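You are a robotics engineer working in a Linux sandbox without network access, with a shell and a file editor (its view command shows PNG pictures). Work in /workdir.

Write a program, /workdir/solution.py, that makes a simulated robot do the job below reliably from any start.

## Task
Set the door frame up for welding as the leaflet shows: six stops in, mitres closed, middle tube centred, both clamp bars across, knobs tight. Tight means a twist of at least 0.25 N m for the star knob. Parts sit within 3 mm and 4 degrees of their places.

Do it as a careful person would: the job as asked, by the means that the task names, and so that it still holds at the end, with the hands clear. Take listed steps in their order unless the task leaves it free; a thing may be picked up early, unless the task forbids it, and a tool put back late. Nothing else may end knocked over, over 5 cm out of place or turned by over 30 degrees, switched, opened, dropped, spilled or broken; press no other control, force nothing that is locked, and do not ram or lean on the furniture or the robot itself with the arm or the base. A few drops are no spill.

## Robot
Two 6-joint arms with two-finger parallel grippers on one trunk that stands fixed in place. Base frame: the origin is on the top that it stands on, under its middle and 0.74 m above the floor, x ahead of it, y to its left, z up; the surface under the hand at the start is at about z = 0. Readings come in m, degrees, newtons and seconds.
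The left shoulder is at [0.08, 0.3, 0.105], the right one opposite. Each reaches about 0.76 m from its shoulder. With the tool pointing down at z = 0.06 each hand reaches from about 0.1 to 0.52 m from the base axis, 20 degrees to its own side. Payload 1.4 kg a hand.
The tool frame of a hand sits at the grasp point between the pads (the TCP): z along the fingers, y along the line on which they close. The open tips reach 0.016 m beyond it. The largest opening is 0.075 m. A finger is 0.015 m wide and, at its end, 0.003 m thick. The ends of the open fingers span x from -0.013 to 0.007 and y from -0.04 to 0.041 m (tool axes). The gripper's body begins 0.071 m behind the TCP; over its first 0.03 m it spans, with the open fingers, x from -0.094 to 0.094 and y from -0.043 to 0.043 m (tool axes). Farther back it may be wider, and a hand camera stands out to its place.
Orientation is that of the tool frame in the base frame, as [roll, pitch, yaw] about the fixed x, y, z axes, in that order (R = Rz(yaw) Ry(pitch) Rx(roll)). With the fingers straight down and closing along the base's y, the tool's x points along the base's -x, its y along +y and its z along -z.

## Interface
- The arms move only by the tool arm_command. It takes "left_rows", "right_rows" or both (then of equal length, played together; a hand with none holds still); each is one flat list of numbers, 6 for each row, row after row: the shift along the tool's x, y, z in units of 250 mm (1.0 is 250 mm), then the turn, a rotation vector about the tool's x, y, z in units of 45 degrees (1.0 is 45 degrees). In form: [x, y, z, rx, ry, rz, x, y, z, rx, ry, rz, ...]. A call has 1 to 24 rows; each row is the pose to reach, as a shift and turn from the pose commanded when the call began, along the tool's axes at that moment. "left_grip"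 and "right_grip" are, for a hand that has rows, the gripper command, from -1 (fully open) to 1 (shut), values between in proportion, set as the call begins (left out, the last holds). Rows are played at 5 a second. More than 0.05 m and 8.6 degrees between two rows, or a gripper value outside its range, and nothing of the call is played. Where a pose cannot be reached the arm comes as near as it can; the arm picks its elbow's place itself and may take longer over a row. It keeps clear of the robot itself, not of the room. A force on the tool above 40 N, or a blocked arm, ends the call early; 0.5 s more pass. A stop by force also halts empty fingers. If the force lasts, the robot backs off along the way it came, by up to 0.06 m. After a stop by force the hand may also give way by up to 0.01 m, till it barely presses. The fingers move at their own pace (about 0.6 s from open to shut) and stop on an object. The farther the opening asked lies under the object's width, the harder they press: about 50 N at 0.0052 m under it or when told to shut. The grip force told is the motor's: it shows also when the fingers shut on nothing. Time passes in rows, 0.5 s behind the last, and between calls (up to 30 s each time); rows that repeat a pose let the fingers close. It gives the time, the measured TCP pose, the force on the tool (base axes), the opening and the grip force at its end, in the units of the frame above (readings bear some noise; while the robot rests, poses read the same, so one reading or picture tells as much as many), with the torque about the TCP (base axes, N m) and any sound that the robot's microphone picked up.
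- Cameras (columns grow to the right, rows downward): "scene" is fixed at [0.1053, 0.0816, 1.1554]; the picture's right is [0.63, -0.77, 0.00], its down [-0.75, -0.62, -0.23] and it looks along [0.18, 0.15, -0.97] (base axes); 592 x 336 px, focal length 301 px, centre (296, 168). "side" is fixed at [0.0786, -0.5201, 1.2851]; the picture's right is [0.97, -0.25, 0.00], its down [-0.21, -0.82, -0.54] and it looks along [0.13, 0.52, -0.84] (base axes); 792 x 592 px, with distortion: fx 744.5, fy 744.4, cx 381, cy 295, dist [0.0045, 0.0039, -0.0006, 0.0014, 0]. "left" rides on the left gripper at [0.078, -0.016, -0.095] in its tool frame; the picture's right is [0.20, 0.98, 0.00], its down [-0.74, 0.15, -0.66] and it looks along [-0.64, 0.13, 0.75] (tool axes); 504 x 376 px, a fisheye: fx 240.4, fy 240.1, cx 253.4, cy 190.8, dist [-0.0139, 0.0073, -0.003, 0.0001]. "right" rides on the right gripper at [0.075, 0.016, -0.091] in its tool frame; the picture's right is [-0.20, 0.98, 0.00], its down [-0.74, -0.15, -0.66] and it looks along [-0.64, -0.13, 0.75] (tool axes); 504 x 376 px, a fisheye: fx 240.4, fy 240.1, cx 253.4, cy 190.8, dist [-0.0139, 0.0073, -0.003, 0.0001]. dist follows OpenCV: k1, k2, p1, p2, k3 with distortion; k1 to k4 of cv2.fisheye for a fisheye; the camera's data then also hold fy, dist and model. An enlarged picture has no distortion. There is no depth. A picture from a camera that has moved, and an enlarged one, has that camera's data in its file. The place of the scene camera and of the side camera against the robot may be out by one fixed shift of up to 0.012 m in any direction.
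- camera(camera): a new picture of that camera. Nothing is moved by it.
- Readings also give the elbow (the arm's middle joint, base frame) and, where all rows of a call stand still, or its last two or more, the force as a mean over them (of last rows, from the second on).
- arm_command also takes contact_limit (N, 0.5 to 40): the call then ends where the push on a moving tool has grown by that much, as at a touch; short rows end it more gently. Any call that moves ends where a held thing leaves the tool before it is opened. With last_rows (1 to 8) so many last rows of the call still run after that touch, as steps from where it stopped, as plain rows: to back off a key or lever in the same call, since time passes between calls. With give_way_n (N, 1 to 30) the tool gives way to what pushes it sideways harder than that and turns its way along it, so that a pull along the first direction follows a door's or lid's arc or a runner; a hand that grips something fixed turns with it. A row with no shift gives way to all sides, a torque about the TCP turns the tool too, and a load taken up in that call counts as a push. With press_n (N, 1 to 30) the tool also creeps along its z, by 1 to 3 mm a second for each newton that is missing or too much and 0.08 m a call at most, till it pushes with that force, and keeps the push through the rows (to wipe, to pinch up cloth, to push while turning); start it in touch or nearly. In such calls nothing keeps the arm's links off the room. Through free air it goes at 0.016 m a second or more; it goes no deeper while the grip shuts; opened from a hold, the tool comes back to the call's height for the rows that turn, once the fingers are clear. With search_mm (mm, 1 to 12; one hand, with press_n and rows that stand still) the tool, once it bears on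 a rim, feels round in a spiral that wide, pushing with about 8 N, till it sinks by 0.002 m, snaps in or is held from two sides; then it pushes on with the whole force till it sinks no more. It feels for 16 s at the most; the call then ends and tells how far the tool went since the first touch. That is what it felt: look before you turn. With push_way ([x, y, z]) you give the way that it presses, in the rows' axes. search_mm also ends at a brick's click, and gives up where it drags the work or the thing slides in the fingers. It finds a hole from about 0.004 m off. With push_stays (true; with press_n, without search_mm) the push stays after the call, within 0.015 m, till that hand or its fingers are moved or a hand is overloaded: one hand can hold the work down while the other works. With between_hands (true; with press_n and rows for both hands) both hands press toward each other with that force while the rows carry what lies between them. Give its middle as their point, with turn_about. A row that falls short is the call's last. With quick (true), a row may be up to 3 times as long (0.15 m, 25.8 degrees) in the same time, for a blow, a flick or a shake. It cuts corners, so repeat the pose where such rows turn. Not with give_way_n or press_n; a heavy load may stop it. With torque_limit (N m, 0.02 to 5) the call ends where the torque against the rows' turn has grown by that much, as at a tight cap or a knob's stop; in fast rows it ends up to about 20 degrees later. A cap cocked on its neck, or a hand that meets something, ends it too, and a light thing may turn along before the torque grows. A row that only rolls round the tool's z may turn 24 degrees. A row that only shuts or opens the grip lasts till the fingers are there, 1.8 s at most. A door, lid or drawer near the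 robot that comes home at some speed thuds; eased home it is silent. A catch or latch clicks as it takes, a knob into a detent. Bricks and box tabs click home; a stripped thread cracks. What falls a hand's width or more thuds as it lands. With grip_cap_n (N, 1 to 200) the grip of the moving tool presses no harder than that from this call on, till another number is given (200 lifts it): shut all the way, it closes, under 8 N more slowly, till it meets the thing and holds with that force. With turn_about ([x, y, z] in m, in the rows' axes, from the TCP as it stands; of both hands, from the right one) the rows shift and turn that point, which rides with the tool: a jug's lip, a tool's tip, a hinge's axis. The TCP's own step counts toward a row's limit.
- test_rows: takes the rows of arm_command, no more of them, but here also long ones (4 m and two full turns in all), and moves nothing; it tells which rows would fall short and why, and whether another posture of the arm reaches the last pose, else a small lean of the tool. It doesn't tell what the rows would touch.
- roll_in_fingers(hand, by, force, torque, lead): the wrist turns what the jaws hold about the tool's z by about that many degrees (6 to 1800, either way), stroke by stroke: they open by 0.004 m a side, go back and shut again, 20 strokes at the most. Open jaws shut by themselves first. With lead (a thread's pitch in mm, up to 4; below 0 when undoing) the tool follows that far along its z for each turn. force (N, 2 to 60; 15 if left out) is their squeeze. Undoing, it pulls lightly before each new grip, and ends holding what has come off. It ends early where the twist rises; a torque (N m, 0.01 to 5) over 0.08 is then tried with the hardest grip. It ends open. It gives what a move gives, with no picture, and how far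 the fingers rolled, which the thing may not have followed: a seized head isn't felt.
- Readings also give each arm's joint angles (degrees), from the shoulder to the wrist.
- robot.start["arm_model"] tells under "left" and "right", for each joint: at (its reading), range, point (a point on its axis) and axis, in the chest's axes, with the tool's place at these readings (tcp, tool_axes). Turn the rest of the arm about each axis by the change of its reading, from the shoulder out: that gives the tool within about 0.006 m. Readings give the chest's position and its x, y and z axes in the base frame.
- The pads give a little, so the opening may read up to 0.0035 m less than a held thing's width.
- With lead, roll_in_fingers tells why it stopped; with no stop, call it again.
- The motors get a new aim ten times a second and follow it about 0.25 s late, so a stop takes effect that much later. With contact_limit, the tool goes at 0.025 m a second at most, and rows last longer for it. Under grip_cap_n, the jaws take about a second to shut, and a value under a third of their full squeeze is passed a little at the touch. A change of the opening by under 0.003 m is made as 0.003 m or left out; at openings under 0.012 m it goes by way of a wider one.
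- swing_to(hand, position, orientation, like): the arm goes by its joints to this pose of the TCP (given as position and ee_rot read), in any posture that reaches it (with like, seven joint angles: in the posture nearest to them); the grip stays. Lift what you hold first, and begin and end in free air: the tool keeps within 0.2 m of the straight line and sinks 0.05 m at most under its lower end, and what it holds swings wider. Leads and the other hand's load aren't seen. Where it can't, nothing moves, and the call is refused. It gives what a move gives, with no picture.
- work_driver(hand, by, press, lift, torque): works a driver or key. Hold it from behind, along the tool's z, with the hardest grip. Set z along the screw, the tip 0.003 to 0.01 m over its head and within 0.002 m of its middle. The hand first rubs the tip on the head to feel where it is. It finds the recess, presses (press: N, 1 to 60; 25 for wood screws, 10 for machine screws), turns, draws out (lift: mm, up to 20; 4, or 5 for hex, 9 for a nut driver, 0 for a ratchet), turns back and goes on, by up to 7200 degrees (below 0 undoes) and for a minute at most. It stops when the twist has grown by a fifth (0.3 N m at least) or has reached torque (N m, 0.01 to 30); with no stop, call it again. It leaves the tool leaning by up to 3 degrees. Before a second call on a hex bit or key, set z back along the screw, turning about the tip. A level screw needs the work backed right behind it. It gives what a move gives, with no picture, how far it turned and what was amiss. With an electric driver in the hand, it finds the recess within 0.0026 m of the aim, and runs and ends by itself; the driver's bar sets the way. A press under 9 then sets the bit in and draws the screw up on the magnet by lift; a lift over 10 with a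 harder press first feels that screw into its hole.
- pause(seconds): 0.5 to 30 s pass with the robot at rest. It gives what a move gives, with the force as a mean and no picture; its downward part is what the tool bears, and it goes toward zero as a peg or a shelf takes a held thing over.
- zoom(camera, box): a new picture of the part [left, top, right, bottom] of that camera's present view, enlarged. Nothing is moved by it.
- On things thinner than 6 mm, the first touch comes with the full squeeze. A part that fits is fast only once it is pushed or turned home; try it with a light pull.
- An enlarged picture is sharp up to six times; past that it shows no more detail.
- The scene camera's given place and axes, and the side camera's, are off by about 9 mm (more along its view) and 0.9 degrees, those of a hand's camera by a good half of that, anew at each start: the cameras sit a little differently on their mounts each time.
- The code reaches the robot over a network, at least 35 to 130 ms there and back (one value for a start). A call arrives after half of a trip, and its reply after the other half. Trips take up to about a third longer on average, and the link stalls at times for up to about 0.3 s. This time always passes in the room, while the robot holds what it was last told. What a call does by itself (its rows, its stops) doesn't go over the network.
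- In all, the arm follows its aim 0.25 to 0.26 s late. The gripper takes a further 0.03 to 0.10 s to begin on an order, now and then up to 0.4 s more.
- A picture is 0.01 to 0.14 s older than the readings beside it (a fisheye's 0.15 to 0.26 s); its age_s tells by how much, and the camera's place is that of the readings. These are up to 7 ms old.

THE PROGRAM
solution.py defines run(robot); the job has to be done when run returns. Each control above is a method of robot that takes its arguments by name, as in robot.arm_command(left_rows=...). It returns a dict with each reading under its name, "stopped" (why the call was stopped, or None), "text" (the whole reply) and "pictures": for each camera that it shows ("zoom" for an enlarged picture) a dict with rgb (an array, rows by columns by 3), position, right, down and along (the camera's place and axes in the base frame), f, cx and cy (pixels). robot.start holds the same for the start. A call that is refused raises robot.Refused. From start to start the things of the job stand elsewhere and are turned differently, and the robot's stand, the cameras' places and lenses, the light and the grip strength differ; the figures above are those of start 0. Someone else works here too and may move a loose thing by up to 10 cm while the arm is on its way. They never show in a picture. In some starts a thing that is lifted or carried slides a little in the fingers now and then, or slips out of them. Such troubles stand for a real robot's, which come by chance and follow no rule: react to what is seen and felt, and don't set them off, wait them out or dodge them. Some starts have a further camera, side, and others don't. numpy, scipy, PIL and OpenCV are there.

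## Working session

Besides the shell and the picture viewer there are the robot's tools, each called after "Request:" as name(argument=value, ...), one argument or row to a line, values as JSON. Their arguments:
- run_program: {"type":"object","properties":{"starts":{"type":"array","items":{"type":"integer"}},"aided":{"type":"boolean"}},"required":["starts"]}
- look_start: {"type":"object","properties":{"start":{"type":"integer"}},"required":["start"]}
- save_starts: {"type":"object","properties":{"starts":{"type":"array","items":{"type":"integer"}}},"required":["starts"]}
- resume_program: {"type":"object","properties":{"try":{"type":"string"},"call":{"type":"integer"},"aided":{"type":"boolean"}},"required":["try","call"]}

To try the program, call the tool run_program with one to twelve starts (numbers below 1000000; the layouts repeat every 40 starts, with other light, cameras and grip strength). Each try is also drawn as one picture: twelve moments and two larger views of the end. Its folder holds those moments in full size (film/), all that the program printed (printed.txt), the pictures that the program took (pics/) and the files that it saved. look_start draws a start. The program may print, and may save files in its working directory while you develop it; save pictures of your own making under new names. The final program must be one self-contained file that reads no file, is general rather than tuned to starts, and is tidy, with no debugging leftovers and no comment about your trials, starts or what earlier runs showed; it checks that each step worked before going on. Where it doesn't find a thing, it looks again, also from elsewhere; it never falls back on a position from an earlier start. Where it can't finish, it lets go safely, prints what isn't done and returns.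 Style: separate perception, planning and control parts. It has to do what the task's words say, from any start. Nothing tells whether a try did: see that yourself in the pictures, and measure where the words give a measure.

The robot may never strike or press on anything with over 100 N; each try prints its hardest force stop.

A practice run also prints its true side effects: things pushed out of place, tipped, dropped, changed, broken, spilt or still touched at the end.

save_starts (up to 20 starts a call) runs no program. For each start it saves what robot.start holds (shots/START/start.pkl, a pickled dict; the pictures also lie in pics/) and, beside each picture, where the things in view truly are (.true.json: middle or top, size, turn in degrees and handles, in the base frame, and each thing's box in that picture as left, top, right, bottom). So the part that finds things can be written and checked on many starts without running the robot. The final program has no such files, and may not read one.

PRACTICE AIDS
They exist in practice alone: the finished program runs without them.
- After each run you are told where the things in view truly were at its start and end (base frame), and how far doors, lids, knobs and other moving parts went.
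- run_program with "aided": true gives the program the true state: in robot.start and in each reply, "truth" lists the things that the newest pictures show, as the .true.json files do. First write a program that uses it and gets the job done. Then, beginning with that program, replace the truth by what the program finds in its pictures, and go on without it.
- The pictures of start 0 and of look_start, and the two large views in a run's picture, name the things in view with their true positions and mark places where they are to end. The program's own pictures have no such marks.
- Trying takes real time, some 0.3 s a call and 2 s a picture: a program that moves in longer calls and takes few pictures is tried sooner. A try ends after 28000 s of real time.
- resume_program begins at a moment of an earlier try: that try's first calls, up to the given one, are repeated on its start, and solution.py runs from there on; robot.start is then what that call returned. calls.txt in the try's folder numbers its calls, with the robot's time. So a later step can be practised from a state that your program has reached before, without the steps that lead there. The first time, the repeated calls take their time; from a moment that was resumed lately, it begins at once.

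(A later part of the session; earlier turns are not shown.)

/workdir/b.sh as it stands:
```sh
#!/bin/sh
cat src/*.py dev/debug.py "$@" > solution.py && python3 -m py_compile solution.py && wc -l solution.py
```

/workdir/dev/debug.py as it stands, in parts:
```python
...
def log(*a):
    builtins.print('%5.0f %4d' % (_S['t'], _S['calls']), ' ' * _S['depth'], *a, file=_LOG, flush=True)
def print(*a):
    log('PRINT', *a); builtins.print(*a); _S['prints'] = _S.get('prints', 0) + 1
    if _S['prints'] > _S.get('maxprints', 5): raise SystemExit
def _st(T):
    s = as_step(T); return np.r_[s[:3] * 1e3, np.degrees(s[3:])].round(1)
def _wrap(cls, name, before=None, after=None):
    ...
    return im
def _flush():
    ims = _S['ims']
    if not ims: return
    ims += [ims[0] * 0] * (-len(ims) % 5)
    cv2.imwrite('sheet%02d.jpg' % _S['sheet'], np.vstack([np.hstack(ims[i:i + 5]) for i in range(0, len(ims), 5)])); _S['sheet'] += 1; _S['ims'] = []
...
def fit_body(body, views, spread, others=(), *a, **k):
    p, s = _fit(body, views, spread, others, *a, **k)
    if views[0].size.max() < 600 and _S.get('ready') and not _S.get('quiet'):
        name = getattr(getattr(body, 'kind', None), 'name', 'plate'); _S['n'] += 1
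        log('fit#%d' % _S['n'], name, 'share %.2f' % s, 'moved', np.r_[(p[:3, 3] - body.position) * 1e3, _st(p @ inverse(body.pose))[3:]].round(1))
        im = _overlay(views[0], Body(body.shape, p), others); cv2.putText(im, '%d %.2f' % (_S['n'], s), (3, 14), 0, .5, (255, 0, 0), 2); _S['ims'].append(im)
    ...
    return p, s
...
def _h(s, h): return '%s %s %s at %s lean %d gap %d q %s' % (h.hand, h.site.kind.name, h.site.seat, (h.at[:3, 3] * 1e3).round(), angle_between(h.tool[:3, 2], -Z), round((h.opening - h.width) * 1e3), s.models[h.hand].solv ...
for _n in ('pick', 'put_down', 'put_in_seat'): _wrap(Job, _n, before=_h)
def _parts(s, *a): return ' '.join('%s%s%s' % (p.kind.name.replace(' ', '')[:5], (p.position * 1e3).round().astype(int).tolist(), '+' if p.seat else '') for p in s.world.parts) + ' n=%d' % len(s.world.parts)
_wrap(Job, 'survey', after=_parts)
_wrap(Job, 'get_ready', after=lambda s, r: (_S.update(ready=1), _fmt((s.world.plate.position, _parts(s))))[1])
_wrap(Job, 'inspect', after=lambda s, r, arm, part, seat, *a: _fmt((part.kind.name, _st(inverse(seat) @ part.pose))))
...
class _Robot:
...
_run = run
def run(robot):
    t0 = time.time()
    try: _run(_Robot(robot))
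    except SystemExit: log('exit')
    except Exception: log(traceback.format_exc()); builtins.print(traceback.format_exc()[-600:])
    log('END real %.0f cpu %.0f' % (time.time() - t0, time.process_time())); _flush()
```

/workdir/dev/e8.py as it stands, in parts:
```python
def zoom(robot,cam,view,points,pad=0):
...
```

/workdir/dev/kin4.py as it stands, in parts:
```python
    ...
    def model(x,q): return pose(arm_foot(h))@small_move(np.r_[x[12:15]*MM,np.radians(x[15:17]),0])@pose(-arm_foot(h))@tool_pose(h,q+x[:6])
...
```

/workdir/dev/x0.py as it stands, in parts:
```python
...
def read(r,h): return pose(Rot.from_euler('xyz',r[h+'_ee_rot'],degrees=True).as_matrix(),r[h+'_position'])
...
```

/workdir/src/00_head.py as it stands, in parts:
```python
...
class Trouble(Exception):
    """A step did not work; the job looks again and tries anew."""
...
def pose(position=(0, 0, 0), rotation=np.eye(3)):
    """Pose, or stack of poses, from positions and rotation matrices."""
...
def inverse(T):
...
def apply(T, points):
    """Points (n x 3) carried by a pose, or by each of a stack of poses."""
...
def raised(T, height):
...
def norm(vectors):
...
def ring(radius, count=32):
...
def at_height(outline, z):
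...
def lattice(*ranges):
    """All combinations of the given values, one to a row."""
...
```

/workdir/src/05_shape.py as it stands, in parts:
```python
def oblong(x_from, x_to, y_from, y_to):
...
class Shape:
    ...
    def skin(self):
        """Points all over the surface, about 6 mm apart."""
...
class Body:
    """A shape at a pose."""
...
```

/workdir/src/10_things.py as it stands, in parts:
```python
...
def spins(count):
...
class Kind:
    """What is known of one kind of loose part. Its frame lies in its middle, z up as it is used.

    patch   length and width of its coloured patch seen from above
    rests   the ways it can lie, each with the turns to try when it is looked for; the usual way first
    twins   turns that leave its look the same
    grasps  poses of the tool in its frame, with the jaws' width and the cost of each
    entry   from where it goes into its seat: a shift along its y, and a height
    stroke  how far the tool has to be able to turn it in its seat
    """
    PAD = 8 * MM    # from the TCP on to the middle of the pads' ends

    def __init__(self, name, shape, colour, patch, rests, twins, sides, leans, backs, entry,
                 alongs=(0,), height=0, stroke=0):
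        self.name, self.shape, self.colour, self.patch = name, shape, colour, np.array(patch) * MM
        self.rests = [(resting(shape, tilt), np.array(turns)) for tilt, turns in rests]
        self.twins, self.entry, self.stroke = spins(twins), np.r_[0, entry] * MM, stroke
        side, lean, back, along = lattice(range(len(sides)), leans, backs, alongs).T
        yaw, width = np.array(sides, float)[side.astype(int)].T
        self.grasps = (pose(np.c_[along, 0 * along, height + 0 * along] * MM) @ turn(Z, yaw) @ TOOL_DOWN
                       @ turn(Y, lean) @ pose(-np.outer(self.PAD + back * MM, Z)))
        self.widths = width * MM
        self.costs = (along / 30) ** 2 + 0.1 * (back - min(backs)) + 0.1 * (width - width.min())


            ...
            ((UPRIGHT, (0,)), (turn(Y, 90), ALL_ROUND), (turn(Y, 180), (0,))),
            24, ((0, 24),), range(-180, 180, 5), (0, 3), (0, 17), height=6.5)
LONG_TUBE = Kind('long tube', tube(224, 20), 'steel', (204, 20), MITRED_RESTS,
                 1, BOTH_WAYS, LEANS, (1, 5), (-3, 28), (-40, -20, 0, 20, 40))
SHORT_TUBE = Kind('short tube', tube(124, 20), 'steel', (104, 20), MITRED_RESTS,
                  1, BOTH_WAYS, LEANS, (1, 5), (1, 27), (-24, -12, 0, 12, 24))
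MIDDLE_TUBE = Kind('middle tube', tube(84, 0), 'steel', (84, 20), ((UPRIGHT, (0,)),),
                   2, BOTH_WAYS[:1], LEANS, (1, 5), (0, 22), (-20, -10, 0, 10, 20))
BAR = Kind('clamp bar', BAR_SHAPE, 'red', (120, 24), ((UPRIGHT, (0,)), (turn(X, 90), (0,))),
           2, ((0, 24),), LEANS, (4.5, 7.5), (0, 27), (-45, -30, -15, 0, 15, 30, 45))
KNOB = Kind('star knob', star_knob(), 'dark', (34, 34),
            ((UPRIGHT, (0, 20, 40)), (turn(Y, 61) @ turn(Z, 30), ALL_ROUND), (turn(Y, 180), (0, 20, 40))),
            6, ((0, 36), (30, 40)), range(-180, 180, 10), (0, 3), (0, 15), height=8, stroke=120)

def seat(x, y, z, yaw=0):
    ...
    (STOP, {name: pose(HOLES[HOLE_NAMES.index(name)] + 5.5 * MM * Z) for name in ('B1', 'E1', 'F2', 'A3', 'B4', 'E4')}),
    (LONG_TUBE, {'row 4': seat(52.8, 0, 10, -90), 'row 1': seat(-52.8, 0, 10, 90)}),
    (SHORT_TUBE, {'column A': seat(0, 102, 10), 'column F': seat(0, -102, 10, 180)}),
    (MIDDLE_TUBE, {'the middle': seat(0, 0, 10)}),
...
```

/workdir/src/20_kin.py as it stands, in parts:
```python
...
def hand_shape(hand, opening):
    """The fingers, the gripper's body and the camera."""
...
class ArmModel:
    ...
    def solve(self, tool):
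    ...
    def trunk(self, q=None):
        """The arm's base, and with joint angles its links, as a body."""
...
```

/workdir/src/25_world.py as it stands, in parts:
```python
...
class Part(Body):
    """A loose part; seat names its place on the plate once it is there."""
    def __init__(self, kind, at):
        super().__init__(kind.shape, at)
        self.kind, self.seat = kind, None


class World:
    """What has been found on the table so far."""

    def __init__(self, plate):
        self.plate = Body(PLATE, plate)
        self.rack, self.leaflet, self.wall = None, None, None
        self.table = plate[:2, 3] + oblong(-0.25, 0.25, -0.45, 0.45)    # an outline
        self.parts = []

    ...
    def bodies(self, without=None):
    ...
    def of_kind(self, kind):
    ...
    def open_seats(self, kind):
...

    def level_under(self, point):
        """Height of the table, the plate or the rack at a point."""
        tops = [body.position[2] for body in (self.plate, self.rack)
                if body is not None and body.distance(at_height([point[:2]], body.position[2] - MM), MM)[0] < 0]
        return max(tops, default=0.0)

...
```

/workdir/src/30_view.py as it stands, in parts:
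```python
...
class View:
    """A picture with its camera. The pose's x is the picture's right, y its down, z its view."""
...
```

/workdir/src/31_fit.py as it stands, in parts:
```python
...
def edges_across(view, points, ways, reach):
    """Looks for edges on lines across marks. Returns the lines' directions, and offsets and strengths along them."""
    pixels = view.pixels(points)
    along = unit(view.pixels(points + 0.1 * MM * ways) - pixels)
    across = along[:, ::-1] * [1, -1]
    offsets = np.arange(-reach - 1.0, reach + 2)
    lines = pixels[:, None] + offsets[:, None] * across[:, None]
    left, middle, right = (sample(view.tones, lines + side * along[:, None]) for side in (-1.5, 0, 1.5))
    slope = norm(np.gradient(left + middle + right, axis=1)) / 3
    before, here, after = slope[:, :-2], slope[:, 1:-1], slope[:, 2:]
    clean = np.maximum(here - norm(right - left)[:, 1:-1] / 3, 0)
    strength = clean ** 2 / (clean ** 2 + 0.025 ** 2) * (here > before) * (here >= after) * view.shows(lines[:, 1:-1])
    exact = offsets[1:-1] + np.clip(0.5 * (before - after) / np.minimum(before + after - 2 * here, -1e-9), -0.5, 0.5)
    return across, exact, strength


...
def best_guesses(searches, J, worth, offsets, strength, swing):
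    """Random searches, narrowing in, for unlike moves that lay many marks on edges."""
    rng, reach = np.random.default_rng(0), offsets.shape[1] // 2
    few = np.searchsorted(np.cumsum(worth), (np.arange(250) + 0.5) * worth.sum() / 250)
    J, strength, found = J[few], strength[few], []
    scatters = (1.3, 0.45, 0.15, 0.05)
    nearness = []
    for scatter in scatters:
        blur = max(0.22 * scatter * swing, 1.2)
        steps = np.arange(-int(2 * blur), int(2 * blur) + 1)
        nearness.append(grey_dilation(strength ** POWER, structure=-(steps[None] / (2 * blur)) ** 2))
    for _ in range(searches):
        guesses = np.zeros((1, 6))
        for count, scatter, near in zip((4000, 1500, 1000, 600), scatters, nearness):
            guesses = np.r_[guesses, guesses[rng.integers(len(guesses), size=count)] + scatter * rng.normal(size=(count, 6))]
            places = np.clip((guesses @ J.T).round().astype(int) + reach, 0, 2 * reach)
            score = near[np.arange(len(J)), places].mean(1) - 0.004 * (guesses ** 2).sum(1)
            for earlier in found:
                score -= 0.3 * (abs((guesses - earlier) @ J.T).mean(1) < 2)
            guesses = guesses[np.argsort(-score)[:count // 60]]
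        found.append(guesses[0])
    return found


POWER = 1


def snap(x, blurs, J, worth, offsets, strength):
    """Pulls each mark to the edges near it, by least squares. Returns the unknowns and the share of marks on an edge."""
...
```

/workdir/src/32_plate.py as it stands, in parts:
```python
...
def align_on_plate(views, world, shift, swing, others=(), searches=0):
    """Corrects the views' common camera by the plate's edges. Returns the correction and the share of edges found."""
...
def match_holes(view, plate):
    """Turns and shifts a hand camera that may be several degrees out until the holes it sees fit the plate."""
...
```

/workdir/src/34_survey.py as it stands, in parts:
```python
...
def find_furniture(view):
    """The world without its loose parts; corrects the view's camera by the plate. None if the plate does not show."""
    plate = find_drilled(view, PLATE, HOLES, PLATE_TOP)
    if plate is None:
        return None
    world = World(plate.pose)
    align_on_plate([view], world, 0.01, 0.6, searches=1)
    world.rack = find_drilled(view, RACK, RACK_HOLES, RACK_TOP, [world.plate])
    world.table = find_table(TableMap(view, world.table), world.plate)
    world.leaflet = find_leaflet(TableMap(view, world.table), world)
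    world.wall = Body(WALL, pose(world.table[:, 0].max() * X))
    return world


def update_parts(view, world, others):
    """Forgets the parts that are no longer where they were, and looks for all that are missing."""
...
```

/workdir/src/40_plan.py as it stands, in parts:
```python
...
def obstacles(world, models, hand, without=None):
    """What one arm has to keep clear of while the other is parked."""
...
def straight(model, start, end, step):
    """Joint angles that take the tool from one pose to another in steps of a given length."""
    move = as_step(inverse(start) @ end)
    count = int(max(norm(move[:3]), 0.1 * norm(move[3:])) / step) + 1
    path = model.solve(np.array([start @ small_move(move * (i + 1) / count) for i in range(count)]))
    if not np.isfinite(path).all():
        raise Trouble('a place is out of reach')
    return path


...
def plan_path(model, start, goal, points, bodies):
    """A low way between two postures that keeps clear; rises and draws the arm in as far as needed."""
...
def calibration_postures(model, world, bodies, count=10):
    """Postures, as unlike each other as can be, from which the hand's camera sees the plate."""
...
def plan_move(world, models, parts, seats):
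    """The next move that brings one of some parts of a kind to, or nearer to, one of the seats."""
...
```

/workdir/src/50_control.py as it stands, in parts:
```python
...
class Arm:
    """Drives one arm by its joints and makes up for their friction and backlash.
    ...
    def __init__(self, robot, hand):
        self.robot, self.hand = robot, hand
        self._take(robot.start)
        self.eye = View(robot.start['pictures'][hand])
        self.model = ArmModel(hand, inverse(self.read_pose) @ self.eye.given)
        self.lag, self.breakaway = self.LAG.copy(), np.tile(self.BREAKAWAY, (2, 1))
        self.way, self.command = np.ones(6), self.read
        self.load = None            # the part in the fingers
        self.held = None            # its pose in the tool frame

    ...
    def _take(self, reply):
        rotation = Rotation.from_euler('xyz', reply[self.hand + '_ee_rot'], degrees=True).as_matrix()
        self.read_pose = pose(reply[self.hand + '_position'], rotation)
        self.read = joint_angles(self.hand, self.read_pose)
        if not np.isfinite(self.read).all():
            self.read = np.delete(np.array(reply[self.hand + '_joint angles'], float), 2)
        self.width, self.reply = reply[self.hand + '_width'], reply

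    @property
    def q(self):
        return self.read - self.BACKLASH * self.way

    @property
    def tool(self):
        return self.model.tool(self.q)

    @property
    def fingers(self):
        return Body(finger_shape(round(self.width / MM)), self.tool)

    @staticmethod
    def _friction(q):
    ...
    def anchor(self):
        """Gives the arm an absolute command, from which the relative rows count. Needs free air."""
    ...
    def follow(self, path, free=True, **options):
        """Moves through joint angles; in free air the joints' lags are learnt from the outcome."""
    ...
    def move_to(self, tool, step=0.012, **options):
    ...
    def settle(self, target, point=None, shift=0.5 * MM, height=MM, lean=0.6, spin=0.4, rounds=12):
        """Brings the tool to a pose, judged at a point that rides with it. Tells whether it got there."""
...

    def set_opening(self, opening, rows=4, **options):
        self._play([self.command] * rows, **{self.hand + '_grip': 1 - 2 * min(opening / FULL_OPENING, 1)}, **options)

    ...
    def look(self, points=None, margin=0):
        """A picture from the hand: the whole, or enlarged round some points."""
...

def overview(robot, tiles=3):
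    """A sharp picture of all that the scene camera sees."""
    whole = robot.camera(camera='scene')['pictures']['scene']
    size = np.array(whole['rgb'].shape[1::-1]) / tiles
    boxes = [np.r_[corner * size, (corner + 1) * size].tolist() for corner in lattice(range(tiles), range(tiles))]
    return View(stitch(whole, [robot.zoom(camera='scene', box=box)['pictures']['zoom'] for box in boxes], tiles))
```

```bash
cd /workdir && python3 - <<'EOF'
import re
def sub(f,a,b,cnt=1):
    s=open(f).read(); assert a in s,(f,a); open(f,'w').write(s.replace(a,b,cnt))
sub('src/31_fit.py','strength ** POWER','strength')
sub('src/31_fit.py','POWER = 1\n\n\n','')
sub('src/10_things.py','''    entry   from where it goes into its seat: a shift along its y, and a height
''','''    stages  its way into its seat: shifts along its y, each with a height
    slack   how closely it has to keep to that way below the first stage
    leeway  how far its ends may lie from their places
''')
sub('src/10_things.py','''sides, leans, backs, entry,
                 alongs=(0,), height=0, stroke=0):''','''sides, leans, backs, stages, slack, leeway,
                 alongs=(0,), height=0, stroke=0):''')
sub('src/10_things.py','''        self.twins, self.entry, self.stroke = spins(twins), np.r_[0, entry] * MM, stroke
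''','''        self.twins, self.stroke = spins(twins), stroke
        self.stages, self.slack, self.leeway = np.insert(stages, 0, 0, 1) * MM, slack * MM, leeway * MM
''')
sub('src/10_things.py','(0, 3), (0, 17), height=6.5)','(0, 3), ((0, 17), (0, -4)), 4, 2, height=6.5)')
sub('src/10_things.py','(1, 5), (-3, 28), (-40','(1, 5), ((-3, 29), (-2, 8), (-2, 0)), 0.6, 0.9, (-40')
sub('src/10_things.py','(1, 5), (1, 27), (-24','(1, 5), ((0.5, 29), (1.2, 22), (1.2, 15), (1, 8), (0, 0)), 0.6, 1.3, (-24')
sub('src/10_things.py','(1, 5), (0, 22), (-20','(1, 5), ((0, 23), (0, 15), (0, 0)), 0.9, 1.5, (-20')
sub('src/10_things.py','(4.5, 7.5), (0, 27), (-45','(4.5, 7.5), ((0, 27), (0, 15), (0, 0)), 3, 2.2, (-45')
sub('src/10_things.py','(0, 3), (0, 15), height=8','(0, 3), ((0, 15), (0, 4)), 4, 3, height=8')
sub('src/10_things.py',"seat(52.8, 0, 10, -90), 'row 1': seat(-52.8,","seat(53, 0, 10, -90), 'row 1': seat(-53,")
sub('src/10_things.py',"seat(0, 102, 10), 'column F': seat(0, -102,","seat(0, 101.7, 10), 'column F': seat(0, -101.7,")
EOF
cat tmp/plan_all.txt; cat dev/tsurvey.py; ls runs
```

```text
0 y0.25 15 t11/1.6 sL0/0 sL0/0 sL0/0 sL0/0 sL0/0 sR40/40 lL10/10 lL30/30* lL0/0 hL0/0 hL10/10 mL10/10 cL0/0 cR0/0* cL0/0 kR0/0* kL0/0 kR0/0* kL0/0
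1 y0.05 15 t10/2.1 sR0/0 sR0/0 sL0/0 sR5/5 sL30/30 sR0/0* sL45/45 lL0/0 lL0/0* lL10/10 hL10/10 hL10/10 mL0/0 cR10/10 cR20/20 kR0/0* kL0/0 FAIL star knob [([0.518, -0.343, 0.015], -55)]
2 y-0.00 15 t6/1.0 sR0/0 sL0/0 sL0/0 sR0/0 sR0/0 sR15/15 lL0/0 lL10/10 hL10/10 hL20/20 mL0/0 cR0/0 cR20/20 kR0/0 kR0/0* kL0/0
3 y-0.15 15 t8/1.6 sR0/0 sR0/0 sR0/0 sR0/0 sR0/0 sR5/5 lL20/20 lL20/20* lR0/0 hR10/10 hL0/0* hR0/0 mR0/0 cR0/0 cR20/20 kR0/0 kR20/20* kR0/0
4 y0.25 15 t9/1.6 sL0/0 sL0/0 sL0/0 sL0/0 sL0/0 sR40/40 lL0/0 lL10/10 hL10/10 hL0/0* NOPATH hL0/0 mL0/0 cL20/20 FAIL clamp bar [([0.588, -0.078, 0.006], 107)] kL0/0 kR0/0* kL0/0
5 y0.25 15 t9/1.6 sL0/0 sL0/0 sL0/0 sL0/0 sL5/5 sR35/55! lL0/0 lL10/10 hL0/0 hL10/10 mL0/0 cR10/10* cL0/0 cR20/20* cL0/0 kL0/0 kL0/0
6 y-0.25 15 t5/0.8 sR0/0 sR0/0 sR0/0 sR0/0 sR0/0 sR5/5 lR10/10 lL30/30 hR0/0 hR10/10 mR10/10 cR0/0 FAIL clamp bar [([0.587, -0.5, 0.006], -108)] kR0/0 kR40/40* kR0/0
7 y0.15 15 t8/1.6 sL0/0 sL0/0 sR0/0 sL5/5 sR15/15 sR25/25* sL0/0 lL0/0 lL30/30 hL0/0 hL0/0 mL0/0 cR20/20 cR0/0* cL0/0 kL0/0 kR0/0* kL0/0
8 y-0.05 15 t8/2.3 sR0/0 sR0/0 sR0/0 sR0/0 sL0/0 sR10/10 lL10/10 lL20/20 hR0/0 hL0/0* hL10/10 mL10/10 cR0/0 cR30/30 kR0/0 FAIL star knob [([0.502, -0.142, 0.015], 88)]
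9 y-0.15 15 t9/2.3 sR0/0 sR0/0 sR0/0 sR0/0 sR5/5 sR0/0* sR45/45 lL20/20 lL30/30 hR10/10 hL0/0* hR0/0 mR0/0 cR10/10 FAIL clamp bar [([0.613, -0.461, 0.006], 61)] kR0/0 kR0/0
10 y0.25 15 t8/2.0 sL0/0 sL0/0 sL0/0 sL5/5 sR40/40 sR0/0* sL45/45* sL0/0 lL0/0 lL20/20 hL0/0 hL10/10 FAIL middle tube [([0.379, 0.738, 0.01], 148)] cL10/10 cL30/30 kL0/0 kR0/0* kL0/0
11 y0.15 15 t6/0.9 sL0/0 sL0/0 sR0/0 sL0/0 sL10/10 sR15/15 lL0/0 lL0/0 hL0/0 hL10/10 mL0/0 cR20/20 NOPATH cR30/30* cL0/0 kR0/0* kL0/0 kL20/20* kL0/0
12 y-0.05 15 t7/1.2 sR0/0 sR0/0 sL0/0 sR0/0 sR5/5 sR5/5* sL35/55 lL10/10 lL20/20 hR30/30 hL0/0* hR0/0 mR0/0 cR0/0 cR10/10 kR0/0 FAIL star knob [([0.5, -0.202, 0.015], 46)]
13 y0.25 15 t5/0.7 sL0/0 sL0/0 sL5/5 sL5/5 sL20/20 sL35/55 lL0/0 lL30/30* lL0/0 hL0/0 hL10/10 mL0/0 cL0/0 cL30/30 kR0/0* kL0/0 kR10/10* kL0/0
14 y-0.10 15 t3/0.4 sR0/0 sR0/0 sR0/0 sR0/0 sR0/0 sR5/5 lL10/10 lL20/20 hR10/10 hL0/0 mL10/10 cR0/0 cL20/20 kR0/0 kR0/0
exec(open('/workdir/dev/lib.py').read())
import time
NAMES={'round stop':STOP,'long frame tube':LONG_TUBE,'short frame tube':SHORT_TUBE,'middle tube':MIDDLE_TUBE,'clamp bar':BAR,'star knob':KNOB}
ims=[]
for f in sorted(glob.glob('/workdir/runs/01[23]_*/d.pkl')):
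    D=pickle.load(open(f,'rb'));v=View(stitch(*D['scene'],3));t0=time.time()
    w=World(find_drilled(v,PLATE,HOLES,PLATE_TOP).pose)
    fix,s=align_on_plate([v],w,.01,.6,search=True)
    w.rack=find_drilled(v,RACK,RACK_HOLES,RACK_TOP,[w.plate])
    flat=TableMap(v,w.table);w.table=find_table(flat,w.plate);flat=TableMap(v,w.table);w.leaflet=find_leaflet(flat,w)
    arms=[ArmModel(h,None).trunk(np.array([-135,20,75,75,90,0.])) for h in HANDS];t1=time.time()
    for kind,seats in STEPS: w.parts+=find_parts(flat,w,kind,len(seats),arms)
    T=[t for t in D['truth2'] if t['name'] in NAMES];A=[];B=[]
    for t in T:
        c=[p for p in w.parts if p.kind is NAMES[t['name']] and norm(p.position[:2]-t['centre'][:2])<.04]
        if not c: print('missing',t);continue
        p=min(c,key=lambda p:norm(p.position[:2]-t['centre'][:2]));A.append(p.position);B.append(t['centre'])
        if abs(p.position[2]-t['centre'][2])>.003: print('wrong rest',t)
    A=np.array(A)[:,:2]@[1,1j];B=np.array(B)[:,:2]@[1,1j];r=((B-B.mean())*(A-A.mean()).conj()).sum();r/=abs(r);e=abs((A-A.mean())*r+B.mean()-B)*1e3
    print(f[-13:-6],len(w.parts),'share %.2f'%s,'rack',w.rack and (inverse(w.plate.pose)@w.rack.pose)[:2,3]*1e3,'err',np.median(e).round(1),e.max().round(1),'t %.1f %.1f'%(t1-t0,time.time()-t1))
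    im=overlay(v,[b for b in w.bodies() if b is not POLE],crop=False);cv2.polylines(im,[v.pixels(at_height(w.table,0)).astype(np.int32)],True,(255,0,0),2);ims.append(im)
grid(ims,2,'/workdir/tmp/a.png',.5)
003_start7
004_start7
005_start9
006_start7
007_start1
007_start2
008_start7
009_start7
010_start7
011_start7
012_start1
012_start28
013_start10
013_start12
013_start13
013_start25
013_start5
013_start9
014_start12
014_start25
015_start2
016_start2
017_start2
```

```bash
cd /workdir && python3 - <<'EOF'
def sub(f,a,b,cnt=1):
    s=open(f).read(); assert a in s,(f,a); open(f,'w').write(s.replace(a,b,cnt))
sub('src/50_control.py','''def overview(robot, tiles=3):''','''def close_ups(robot, scene, points):
    """The sharpest pictures that the scene camera gives of some points, in tiles."""
    pixels, size = scene.pixels(points), scene.size / 6
    counts = np.ceil(np.ptp(pixels, axis=0) / size).astype(int)
    first = np.clip((pixels.min(0) + pixels.max(0) - counts * size) / 2, 0, scene.size - counts * size)
    corners = first + lattice(*map(range, counts)) * size
    replies = [robot.zoom(camera='scene', box=np.r_[corner, corner + size].tolist()) for corner in corners]
    return [View(reply['pictures']['zoom'], scene.camera) for reply in replies]


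def overview(robot, tiles=3):''')
sub('src/50_control.py','''    @property
    def fingers(self):''','''    @property
    def load_pose(self):
        return self.tool @ self.held

    @property
    def fingers(self):''')
sub('src/50_control.py','''    def set_opening(self''','''    def carry_to(self, at, step=0.012, **options):
        self.move_to(at @ inverse(self.held), step, **options)

    def settle_load(self, at, **precision):
        return self.settle(at @ inverse(self.held), at[:3, 3], **precision)

    def set_opening(self''')
sub('src/25_world.py','''        self.kind, self.seat = kind, None
''','''        self.kind, self.seat = kind, None
        self.tries = 0              # how often it has been set down in a seat
''')
sub('src/25_world.py','''    def level_under(''','''    def seat_pose(self, kind, name):
        return self.plate.pose @ dict(STEPS)[kind][name]

    def level_under(''')
sub('src/25_world.py','''class World:''','''def misfit(kind, at, seat):
    """How far the worse end of a part lies from its place in a seat, in the best of its twin poses."""
    ends = np.outer([-1, 1], X) * (kind.patch[0] - kind.patch[1]) / 2 + 5 * MM * Z
    return norm(apply(at @ kind.twins, ends) - apply(seat, ends)).max(1).min()


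class World:''')
s=open('src/34_survey.py').read()
s+='''def refit_seated(views, world, others):
    """Measures anew how the tubes and bars lie in their seats."""
    align_on_plate(views, world, 1 * MM, 0.05, others)
    for part in world.parts:
        if part.seat and part.kind not in (STOP, KNOB):
            seat = world.seat_pose(part.kind, part.seat)
            place, share = fit_body(part, views, [2 * MM, 2 * MM, 0, 0, 0, 1.5], [*others, *world.bodies(part)], seat[:3, :3])
            if share > 0.4:
                part.pose = place


'''
open('src/34_survey.py','w').write(s)
EOF
cat > src/60_job.py <<'EOF'
# ======================================================================================
# The job
# ======================================================================================

class Job:
    """Sets the frame up step by step; after any trouble it looks again and goes on from what it sees."""

    def __init__(self, robot):
        self.robot, self.world = robot, None
        self.scene = View(robot.start['pictures']['scene'])
        self.arms = {hand: Arm(robot, hand) for hand in HANDS}
        self.models = {hand: arm.model for hand, arm in self.arms.items()}

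    # ---- getting about

    def travel(self, arm, q):
        """Takes one arm through the air to a posture, with the other one parked."""
        for other in self.arms.values():
            if other is not arm and q is not PARKED:
                self.park(other)
        points = hand_shape(arm.hand, round(arm.width / MM)).skin[::4]
        if arm.load:
            points = np.r_[points, apply(arm.held, arm.load.shape.skin[::2])]
        arm.follow(plan_path(arm.model, arm.q, q, points, obstacles(self.world, self.models, arm.hand, arm.load)))

    def hover_over(self, arm, tool):
        arm.model.fix = np.eye(4)
        q = arm.model.solve(raised(tool, HOVER))
        if not np.isfinite(q).all():
            raise Trouble('a place is out of reach')
        self.travel(arm, q)

    def park(self, arm):
        arm.model.fix = np.eye(4)
        if abs(arm.q - PARKED).max() > 4:
            self.travel(arm, PARKED)

    # ---- looking

    def get_ready(self):
        rest = {hand: arm.q for hand, arm in self.arms.items()}
        for arm in self.arms.values():
            arm.anchor()
            arm.follow([np.r_[arm.q[0], PARKED[1:]], PARKED])
        view = overview(self.robot)
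        self.world = find_furniture(view)
        self.scene.camera = view.camera
        update_parts(view, self.world, [model.trunk(PARKED) for model in self.models.values()])
        for hand, arm in self.arms.items():
            self.calibrate(arm, rest[hand])

    def calibrate(self, arm, rest):
        world, sightings = self.world, []
        for q in calibration_postures(arm.model, world, obstacles(world, self.models, arm.hand)):
            self.travel(arm, q)
            view = arm.look(apply(world.plate.pose, HOLES), 0.015)
            if match_holes(view, world.plate.pose) and align_on_plate([view], world, 3 * MM, 1)[1] > 0.4:
                sightings.append((arm.q, view.camera))
        calibrate(arm.model, sightings, rest)

    def survey(self):
        for arm in self.arms.values():
            self.park(arm)
        trunks = [model.trunk(PARKED) for model in self.models.values()]
        if any(part.seat and part.kind is not STOP for part in self.world.parts):
            frame = apply(self.world.plate.pose, at_height(oblong(-0.085, 0.085, -0.135, 0.135), 0.01))
            refit_seated(close_ups(self.robot, self.scene, frame), self.world, trunks)
        view = overview(self.robot)
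        view.camera = self.scene.camera
        update_parts(view, self.world, trunks)

    def sight_plate(self, arm, near):
        """Corrects the arm's model by what its camera sees of the plate round a point."""
        view = arm.look(near + at_height(ring(0.085, 8), 0))
        if arm.load:
            arm.load.pose = arm.load_pose
        fix, share = align_on_plate([view], self.world, 2.5 * MM, 0.5, [arm.fingers], searches=1)
        if share < 0.35:
            raise Trouble('the plate does not show')
        arm.model.fix = fix @ arm.model.fix

    def sight_part(self, arm, part):
        """Finds a part under the hand again and corrects the arm's model by it."""
        others = [arm.fingers, *self.world.bodies(part)]
        view = arm.look(part.corners, 0.02)
        found, share = fit_body(part, [view], [4 * MM, 4 * MM, 3 * MM, 0, 0, 3], others, searches=3)
        if share < 0.4:
            self.world.parts.remove(part)
            raise Trouble(f'a {part.kind.name} is not where it was')
        shift = pose(part.position - found[:3, 3])
        arm.model.fix, part.pose = shift @ arm.model.fix, shift @ found

    def sight_load(self, arm, slide=2.5 * MM):
        """Finds how the held part sits in the fingers, where it may have slid by so much."""
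        part = arm.load
        part.pose = arm.load_pose
        view = arm.look(part.corners, 0.008)
        spread = [slide, 0.8 * MM, slide, 0.5, slide / 0.00125, 0.5]
        part.pose, share = fit_body(part, [view], spread, [arm.fingers], arm.tool[:3, :3], searches=3)
        if share < 0.35:
            raise Trouble(f'the {part.kind.name} does not show in the fingers')
        arm.held = inverse(arm.tool) @ part.pose

    # ---- handling

    def grip(self, hold, in_seat):
        """Comes down on a part and shuts the fingers on it."""
        arm, part = self.arms[hold.hand], hold.site.part
        twin = inverse(part.pose) @ hold.at
        arm.set_opening(hold.opening, rows=1)
        self.hover_over(arm, hold.tool)
        if in_seat:
            self.sight_plate(arm, part.position)
        else:
            self.sight_part(arm, part)
        part.pose = part.pose @ twin
        tool = part.pose @ hold.grasp
        slack = (hold.opening - hold.width) / 8
        for height in (0.022, 0):
            arm.move_to(raised(tool, height))
            if in_seat and not height:
                arm.settle(tool, shift=0.7 * MM, height=1.5 * MM)
            else:
                arm.settle(raised(tool, height), shift=slack, height=1.5 * MM + height, lean=1.2, spin=1, rounds=6)
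        arm.set_opening(0)
        if abs(arm.width + 1.5 * MM - hold.width) > 4.5 * MM:
            raise Trouble(f'the fingers missed a {part.kind.name}')
        arm.load, arm.held, part.seat = part, inverse(arm.tool) @ part.pose, None
        arm.held = pose(-Y * (arm.held @ pose(hold.grasp[:3, 3]))[1, 3]) @ arm.held

    def release(self, arm, opening, at):
        arm.set_opening(opening)
        arm.load.pose, arm.load = at, None

    def put_down(self, arm, hold):
        self.sight_load(arm)
        arm.carry_to(raised(hold.at, 0.01))
        arm.settle_load(raised(hold.at, 0.01), shift=3 * MM, height=2 * MM, lean=1.2, spin=2, rounds=3)
        arm.carry_to(raised(hold.at, -4 * MM), 3 * MM, free=False)
        self.release(arm, hold.opening, hold.at)

    def sink(self, arm, seat):
        """Lowers the load into a seat stage by stage. Tells whether it got down, or landed on something."""
        kind = arm.load.kind
        for index, stage in enumerate(kind.stages):
            at = seat @ pose(stage)
            arm.carry_to(at, 4 * MM, free=index == 0)
            short = arm.load_pose[2, 3] - max(at[2, 3], seat[2, 3])
            if index and short > 9 * MM:
                break
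            if index == 0 or (short < 3 * MM and kind.slack < 4 * MM):
                arm.settle_load(at, shift=kind.slack if index else 0.5 * MM, height=1.2 * MM, spin=np.degrees(0.4 * kind.leeway / kind.shape.reach))
        return arm.load_pose[2, 3] - max(at[2, 3], seat[2, 3]) < (7 if kind is KNOB else 3) * MM

    def lower_into(self, arm, seat):
        for offset in np.r_[[[0, 0], [0, 0]], ring(1.5 * MM, 4)]:
            self.sight_load(arm)
            self.sight_plate(arm, seat[:3, 3])
            if self.sink(arm, seat @ pose(at_height(offset, 0))):
                return
            arm.carry_to(raised(seat, HOVER))
        raise Trouble(f'a {arm.load.kind.name} does not go into its place')

    def push_to_stops(self, arm, hold):
        """Shuts the fingers part of the way, off the tube's middle, so that one of them pushes it to its stops."""
        outward = hold.at[:3, 1]
        aside = (arm.tool[:3, 3] - hold.at[:3, 3]) @ outward
        target = pose(outward * (3.2 * MM - aside)) @ arm.tool
        arm.move_to(target, free=False)
        arm.settle(target, shift=0.6 * MM, height=2 * MM, lean=1, spin=1, rounds=6)
        arm.set_opening(hold.width + 4 * MM)
        arm.set_opening(hold.opening)

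    def move(self, start, goal):
        """Takes a part from one place to the next."""
        arm, part = self.arms[start.hand], start.site.part
        kind, seat = part.kind, goal.site.seat
        near = seat and kind not in (STOP, KNOB) and misfit(kind, part.pose, goal.at) < 6 * MM
        self.grip(start, near)
        if near:
            self.sight_load(arm, slide=0)
            at = goal.at @ pose(kind.stages[-1])
            arm.settle_load(at, shift=min(kind.slack, 0.4 * kind.leeway), height=1.5 * MM, spin=np.degrees(0.4 * kind.leeway / kind.shape.reach))
        else:
            arm.move_to(raised(arm.tool, HOVER))
            self.hover_over(arm, goal.tool)
            if seat:
                self.lower_into(arm, goal.at)
            else:
                self.put_down(arm, goal)
        if seat:
            if kind is KNOB:
                self.screw_on(arm, goal)
            self.release(arm, goal.opening, goal.at)
            part.seat, part.tries = seat, part.tries + 1
            if kind is LONG_TUBE:
                self.push_to_stops(arm, goal)
        arm.move_to(raised(arm.tool, HOVER))
        if seat and kind is STOP:
            self.inspect(arm, part, goal.at)

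    def inspect(self, arm, part, seat):
        self.sight_plate(arm, seat[:3, 3])
        view = arm.look(part.corners, 0.008)
        spread = [0.3 * MM, 0.3 * MM, 3 * MM, 1, 1, 0]
        part.pose, share = fit_body(part, [view], spread, [arm.fingers, *self.world.bodies(part)], seat[:3, :3])

    def screw_on(self, arm, hold):
        raise SystemExit

    # ---- the whole

    def let_go(self):
        for arm in self.arms.values():
            if abs(arm.q - PARKED).max() > 4:
                arm.set_opening(min(arm.width + 0.014, FULL_OPENING))
                arm.load = None
                arm.move_to(raised(arm.tool, 0.03))

    def next_move(self):
        """The holds for the next move of the first step that is not done, or None."""
        world = self.world
        for kind, _ in STEPS:
            for part in world.of_kind(kind):
                leeway = min(kind.leeway + 0.3 * MM * max(part.tries - 2, 0), 2.6 * MM)
                if part.seat and misfit(kind, part.pose, world.seat_pose(kind, part.seat)) > leeway:
                    move = plan_move(world, self.models, [part], {part.seat: dict(STEPS)[kind][part.seat]})
                    if move:
                        return move
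            seats = world.open_seats(kind)
            if seats:
                loose = [part for part in world.of_kind(kind) if not part.seat]
                move = loose and plan_move(world, self.models, loose, seats)
                if move:
                    return move
                print('no plan', kind.name)

    def work(self):
        for _ in range(60):
            try:
                self.survey()
                move = self.next_move()
                if not move:
                    return
                self.move(*move)
            except Trouble as trouble:
                print(trouble)
                self.let_go()


def run(robot):
    job = Job(robot)
    job.get_ready()
    job.work()
EOF
python3 - <<'EOF'
s=open('/workdir/dev/debug.py').read()
s=s.replace('''for _n in ('pick', 'put_down', 'put_in_seat'): _wrap(Job, _n, before=_h)
''','''_wrap(Job, 'move', before=lambda s, a, b: _h(s, a) + ' ==> ' + _h(s, b))
_wrap(Job, 'sink', before=lambda *a: '', after=lambda s, r, *a: r)
''')
s=s.replace('''_wrap(Job, 'survey', after=_parts)
''','''def _seated(s):
    out = []
    for p in s.world.parts:
        if p.seat and p.kind is not STOP:
            seat = s.world.seat_pose(p.kind, p.seat); T = p.pose @ p.kind.twins; T = T[(T[:, :3, 0] @ seat[:3, 0]).argmax()]
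            e = np.r_[(inverse(s.world.plate.pose) @ T)[:2, 3] * 1e3, _st(inverse(seat) @ T)[5]]
            out.append('%s(%.1f %.1f %.1f|%.1f)' % (p.kind.name[:3], *e, misfit(p.kind, p.pose, seat) * 1e3))
    return ' '.join(out)
def _loose(s): return ' '.join('%s%s' % (p.kind.name.replace(' ', '')[:5], (p.position * 1e3).round().astype(int).tolist()) for p in s.world.parts if not p.seat)
def _surveyed(s, r):
    now = _loose(s); before = _S.get('loose', ''); _S['loose'] = now
    new = ' '.join(x for x in now.replace(', ', ',').split() if x not in before.replace(', ', ',').split())
    _save(s)
    return 'n=%d new: %s seated: %s' % (len(s.world.parts), new, _seated(s))
_wrap(Job, 'survey', after=_surveyed)
_KINDS = {k.name: k for k, _ in STEPS}
def _save(job, extra=None):
    w = job.world; fix = lambda d: {k: v for k, v in d.items() if isinstance(v, (np.ndarray, float, int, str, type(None)))}
    st = dict(extra=extra, scene=job.scene.camera, table=w.table, furn={n: getattr(w, n) and getattr(w, n).pose for n in ('plate', 'rack', 'leaflet', 'wall')},
              parts=[(p.kind.name, fix(vars(p))) for p in w.parts], pics={n: dict(v.picture, rgb=v.rgb.shape) for n, v in [('scene', job.scene)] + [(h, a.eye) for h, a in job.arms.items()]},
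              arms={h: (fix(vars(a)), fix(vars(a.model)), a.load and w.parts.index(a.load)) for h, a in job.arms.items()})
    pickle.dump(st, open('ck_%d.pkl' % _S['calls'], 'wb'))
def _restore(robot, blob, calls):
    import base64; st = pickle.loads(base64.b64decode(blob)); _S.update(calls=calls, ready=1)
    start = dict(robot.start); start['pictures'] = {n: dict(p, rgb=np.zeros(p['rgb'], np.uint8)) for n, p in st['pics'].items()}
    for h in HANDS:
        for k, v in (('_position', [.4, 0, .1]), ('_ee_rot', [180, 0, 180]), ('_width', 0), ('_joint angles', [0] * 7)): start.setdefault(h + k, v)
    robot.start = start; job = Job(robot); job.scene.camera = st['scene']; w = job.world = World(st['furn']['plate']); w.table = st['table']
    for n, shape in (('rack', RACK), ('leaflet', LEAFLET), ('wall', WALL)):
        if st['furn'][n] is not None: setattr(w, n, Body(shape, st['furn'][n]))
    for name, d in st['parts']: w.parts.append(Part(_KINDS[name], d['pose'])); vars(w.parts[-1]).update(d)
    for h, (a, m, load) in st['arms'].items():
        arm = job.arms[h]; vars(arm).update(a); vars(arm.model).update(m); arm.load = None if load is None else w.parts[load]
    return job, st['extra']
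_so = Job.screw_on
def _screw(self, arm, hold):
    _save(self, dict(hand=hold.hand, at=hold.at, grasp=hold.grasp, width=hold.width, opening=hold.opening)); log('screw_on', arm.q, _st(inverse(hold.at) @ arm.load_pose)); return _so(self, arm, hold)
Job.screw_on = _screw
_DATA = []
_pl = Arm._play
def _play(self, commands, **k):
    r0, c0 = self.read, self.command
    try: _pl(self, commands, **k)
    finally: _DATA.append((self.hand, self.load and self.load.kind.name, _S.get('in'), r0, c0, self.read, self.command, self.way.copy(), np.array(commands)[-3:]))
Arm._play = _play
def _tag(name):
    f = getattr(Arm, name)
    def g(self, *a, **k):
        _S['in'] = name + ('' if k.get('free', True) else '!')
        try: return f(self, *a, **k)
        finally: _S['in'] = None
    setattr(Arm, name, g)
_tag('follow'); _tag('nudge')
''')
s=s.replace("_flush()\n","_flush()\n",1).replace("time.process_time())); _flush()","time.process_time())); _flush(); pickle.dump(_DATA, open('moves.pkl', 'wb'))")
s=s.replace("    try: _run(_Robot(robot))","    try: globals().get('_resume', _run)(_Robot(robot))")
open('/workdir/dev/debug.py','w').write(s)
EOF
cat > r.sh <<'EOF'
#!/bin/sh
# r.sh RUNDIR CALL [script with def _body(job, extra)]
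python3 - "$@" > tmp/resume.py <<'PY'
import sys,base64
print('_BLOB = %r' % base64.b64encode(open('%s/ck_%s.pkl' % (sys.argv[1], sys.argv[2]), 'rb').read()))
print(open(sys.argv[3]).read() if len(sys.argv) > 3 else 'def _body(job, extra): job.work()')
print('def _resume(robot): _body(*_restore(robot, _BLOB, %s))' % sys.argv[2])
PY
./b.sh tmp/resume.py
EOF
chmod +x r.sh; ./b.sh; tail -n +16 tmp/plan_all.txt
```

```text
1813 solution.py
15 y0.05 15 t5/0.8 sR0/0 sL0/0 sR0/0 sL0/0 sR5/5 sR30/30 lL0/0 lL30/30* lL10/10 hL10/10 hL10/10 mL0/0 cR10/10 cR20/20 kR0/0* kL0/0 FAIL star knob [([0.528, 0.05, 0.015], 179)]
16 y0.15 15 t5/0.7 sL0/0 sL0/0 sR0/0 sL0/0 sL5/5 sL5/5 lL0/0 lL10/10 hL0/0 hL10/10 mL0/0 cL10/10 cR20/20 kR0/0* kL0/0 NOPATH kR30/30* kL0/0
17 y0.15 15 t7/1.0 sL0/0 sL0/0 sL0/0 sL0/0 sL0/0 sR0/0* sR35/55 lL0/0 lL20/20* lL0/0 hL0/0 hL10/10 mL0/0 cL10/10 FAIL clamp bar [([0.55, -0.137, 0.006], 106)] kR0/0* kL0/0 kR10/10* kL0/0
18 y0.15 15 t5/0.7 sR0/0 sR0/0 sL5/5 sR15/15 sL20/20 sL35/35 lL0/0 lL20/20 hL0/0 hL10/10 mL0/0 cL10/10 cR20/20 kL0/0 kR30/30* kL0/0
19 y0.05 15 t6/1.3 sR0/0 sL0/0 sL0/0 sR0/0 sR45/45 sR35/55 lL0/0 lL10/10 hL10/10 hL10/10 mL0/0 cR10/10 cR30/30 kR0/0* kL0/0 FAIL star knob [([0.381, -0.299, 0.015], -105)]
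20 y0.05 15 t5/0.9 sR0/0 sR0/0 sL0/0 sL5/5 sL5/5 sR10/10 lL0/0 lL30/30* lL10/10 hL10/10 hL0/0 mL0/0 cR10/10 cR20/20 kL0/0 FAIL star knob [([0.51, -0.399, 0.015], 121)]
21 y0.15 15 t5/0.7 sL0/0 sL0/0 sR0/0 sL5/5 sL10/10 sR35/35 lL0/0 lL0/0 hL0/0 hL10/10 mL0/0 cL10/10 cR20/20 kR0/0* kL0/0 kR10/10* kL0/0
22 y0.25 15 t5/0.7 sL0/0 NOPATH sL0/0 sL0/0 sL0/0 sL10/10 sL10/10 lL0/0 lL20/20 hL10/10 hL10/10 mL0/0 cL0/0 cL30/30 kR0/0* kL0/0 kR0/0* kL0/0
23 y0.25 14 t4/0.7 sL0/0 sL5/5 sR10/10 sL10/10 sR40/40 lL0/0 FAIL long tube [([0.573, 0.548, 0.01], -94)] hL10/10 hL10/10 mL0/0 cL0/0 cL0/0 kL0/0 kR10/10* kL0/0
24 y0.05 15 t7/1.5 sL0/0 sR0/0 sR0/0 sL0/0 sR5/5 sR45/45* sL0/0 lL0/0 lL10/10 hL10/10 hL0/0 mL0/0 cL0/0 cR10/10 kR0/0* kL0/0 FAIL star knob [([0.49, -0.145, 0.015], -22)]
25 y-0.15 15 t6/1.2 sR0/0 sR0/0 sR0/0 sR0/0 sR5/5 sR10/10 lL20/20 lL0/0* lR0/0 hR10/10 hL0/0* hR0/0 mR30/30 cR10/10 cR10/10 kR0/0 kR0/0
26 y0.25 15 t6/1.1 sL0/0 sL0/0 sL0/0 sL0/0 sL0/0 sL35/35 lL0/0 lL30/30 hL10/10 hL0/0* NOPATH hL0/0 mL10/10 cL20/20 FAIL clamp bar [([0.558, -0.123, 0.006], 116)] kL0/0 kR0/0* kL0/0
27 y0.25 15 t7/1.3 sL0/0 sL0/0 sL0/0 sL0/0 sL5/5 sL5/5 lL10/10 FAIL long tube [([0.53, 0.612, 0.01], -51)] hL0/0 hL0/0* hL10/10 mL0/0 cR10/10* cL0/0 cR10/10* cL0/0 kL0/0 kL0/0
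28 y-0.25 15 t6/1.5 sR0/0 sR0/0 sR0/0 sR0/0 sR0/0 sR0/0 lR20/20 lL0/0* lR0/0 hR10/10 hL0/0* hR0/0 mR10/10 cR0/0 cR30/30 kR0/0 FAIL star knob [([0.638, -0.639, 0.015], 25)]
29 y0.25 15 t5/1.1 sL0/0 sL0/0 sL0/0 sL0/0 sL10/10 sL15/15 lL0/0 lL20/20 hL0/0 hL10/10 mL10/10 cL30/30 cR0/0* cL0/0 kL0/0 kR10/10* kL0/0
30 y0.15 15 t8/1.4 sL0/0 sL0/0 sL0/0 sL0/0 sL0/0 sR15/15 lL0/0 lL10/10 hL0/0 hL0/0* hL10/10 mL0/0 cR20/20 NOPATH cR30/30* cL0/0 kR0/0* kL0/0 kR10/10* kL0/0
```

Request:
run_program(
  starts=[2],
)

```text
start 2: the program ran to its end; ended at 514 s after 352 calls; force stops 0; side effects: none; picture: runs/018_start2/film.png
truly, at the start (base frame, m): round stop middle [0.218, -0.355, 0.021], turned 75.0 degrees; round stop middle [0.206, -0.288, 0.021], turned -35.0 degrees; round stop middle [0.088, -0.116, 0.021], turned -110.0 degrees; round stop middle [0.188, 0.065, 0.021], turned -74.0 degrees; round stop middle [0.154, 0.007, 0.021], turned 120.0 degrees; round stop middle [0.293, -0.423, 0.021], turned -80.0 degrees; long frame tube middle [0.45, 0.332, 0.01], turned 102.0 degrees; long frame tube middle [0.379, 0.3, 0.01], turned -89.0 degrees; short frame tube middle [0.258, 0.228, 0.01], turned -150.0 degrees; short frame tube middle [0.211, 0.502, 0.01], turned 26.0 degrees; middle tube middle [0.178, 0.333, 0.01], turned -48.0 degrees; clamp bar middle [0.586, -0.292, 0.006], turned 44.0 degrees; clamp bar middle [0.456, -0.247, 0.006], turned 21.0 degrees; star knob middle [0.489, -0.456, 0.015], turned -61.0 degrees; star knob middle [0.464, -0.347, 0.015], turned 171.0 degrees; door frame leaflet middle [0.67, 0.034, 0.133], turned -87.0 degrees
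truly, at the end (base frame, m): round stop middle [0.325, -0.125, 0.03], turned 30.0 degrees; round stop middle [0.275, -0.075, 0.03], turned -5.0 degrees; round stop middle [0.088, -0.116, 0.021], turned -110.0 degrees; round stop middle [0.275, 0.075, 0.03], turned -73.0 degrees; round stop middle [0.375, 0.125, 0.03], turned -29.0 degrees; round stop middle [0.425, -0.075, 0.03], turned 160.0 degrees; long frame tube middle [0.45, 0.332, 0.01], turned 102.0 degrees; long frame tube middle [0.379, 0.3, 0.01], turned -89.0 degrees; short frame tube middle [0.258, 0.228, 0.01], turned -150.0 degrees; short frame tube middle [0.211, 0.502, 0.01], turned 26.0 degrees; middle tube middle [0.178, 0.333, 0.01], turned -48.0 degrees; clamp bar middle [0.586, -0.292, 0.006], turned 44.0 degrees; clamp bar middle [0.456, -0.247, 0.006], turned 21.0 degrees; star knob middle [0.489, -0.456, 0.015], turned -61.0 degrees; star knob middle [0.464, -0.347, 0.015], turned 171.0 degrees
a stop is not where it was
a stop is not where it was
a stop is not where it was
a stop is not where it was
a stop is not where it was
a stop is not where it was
```

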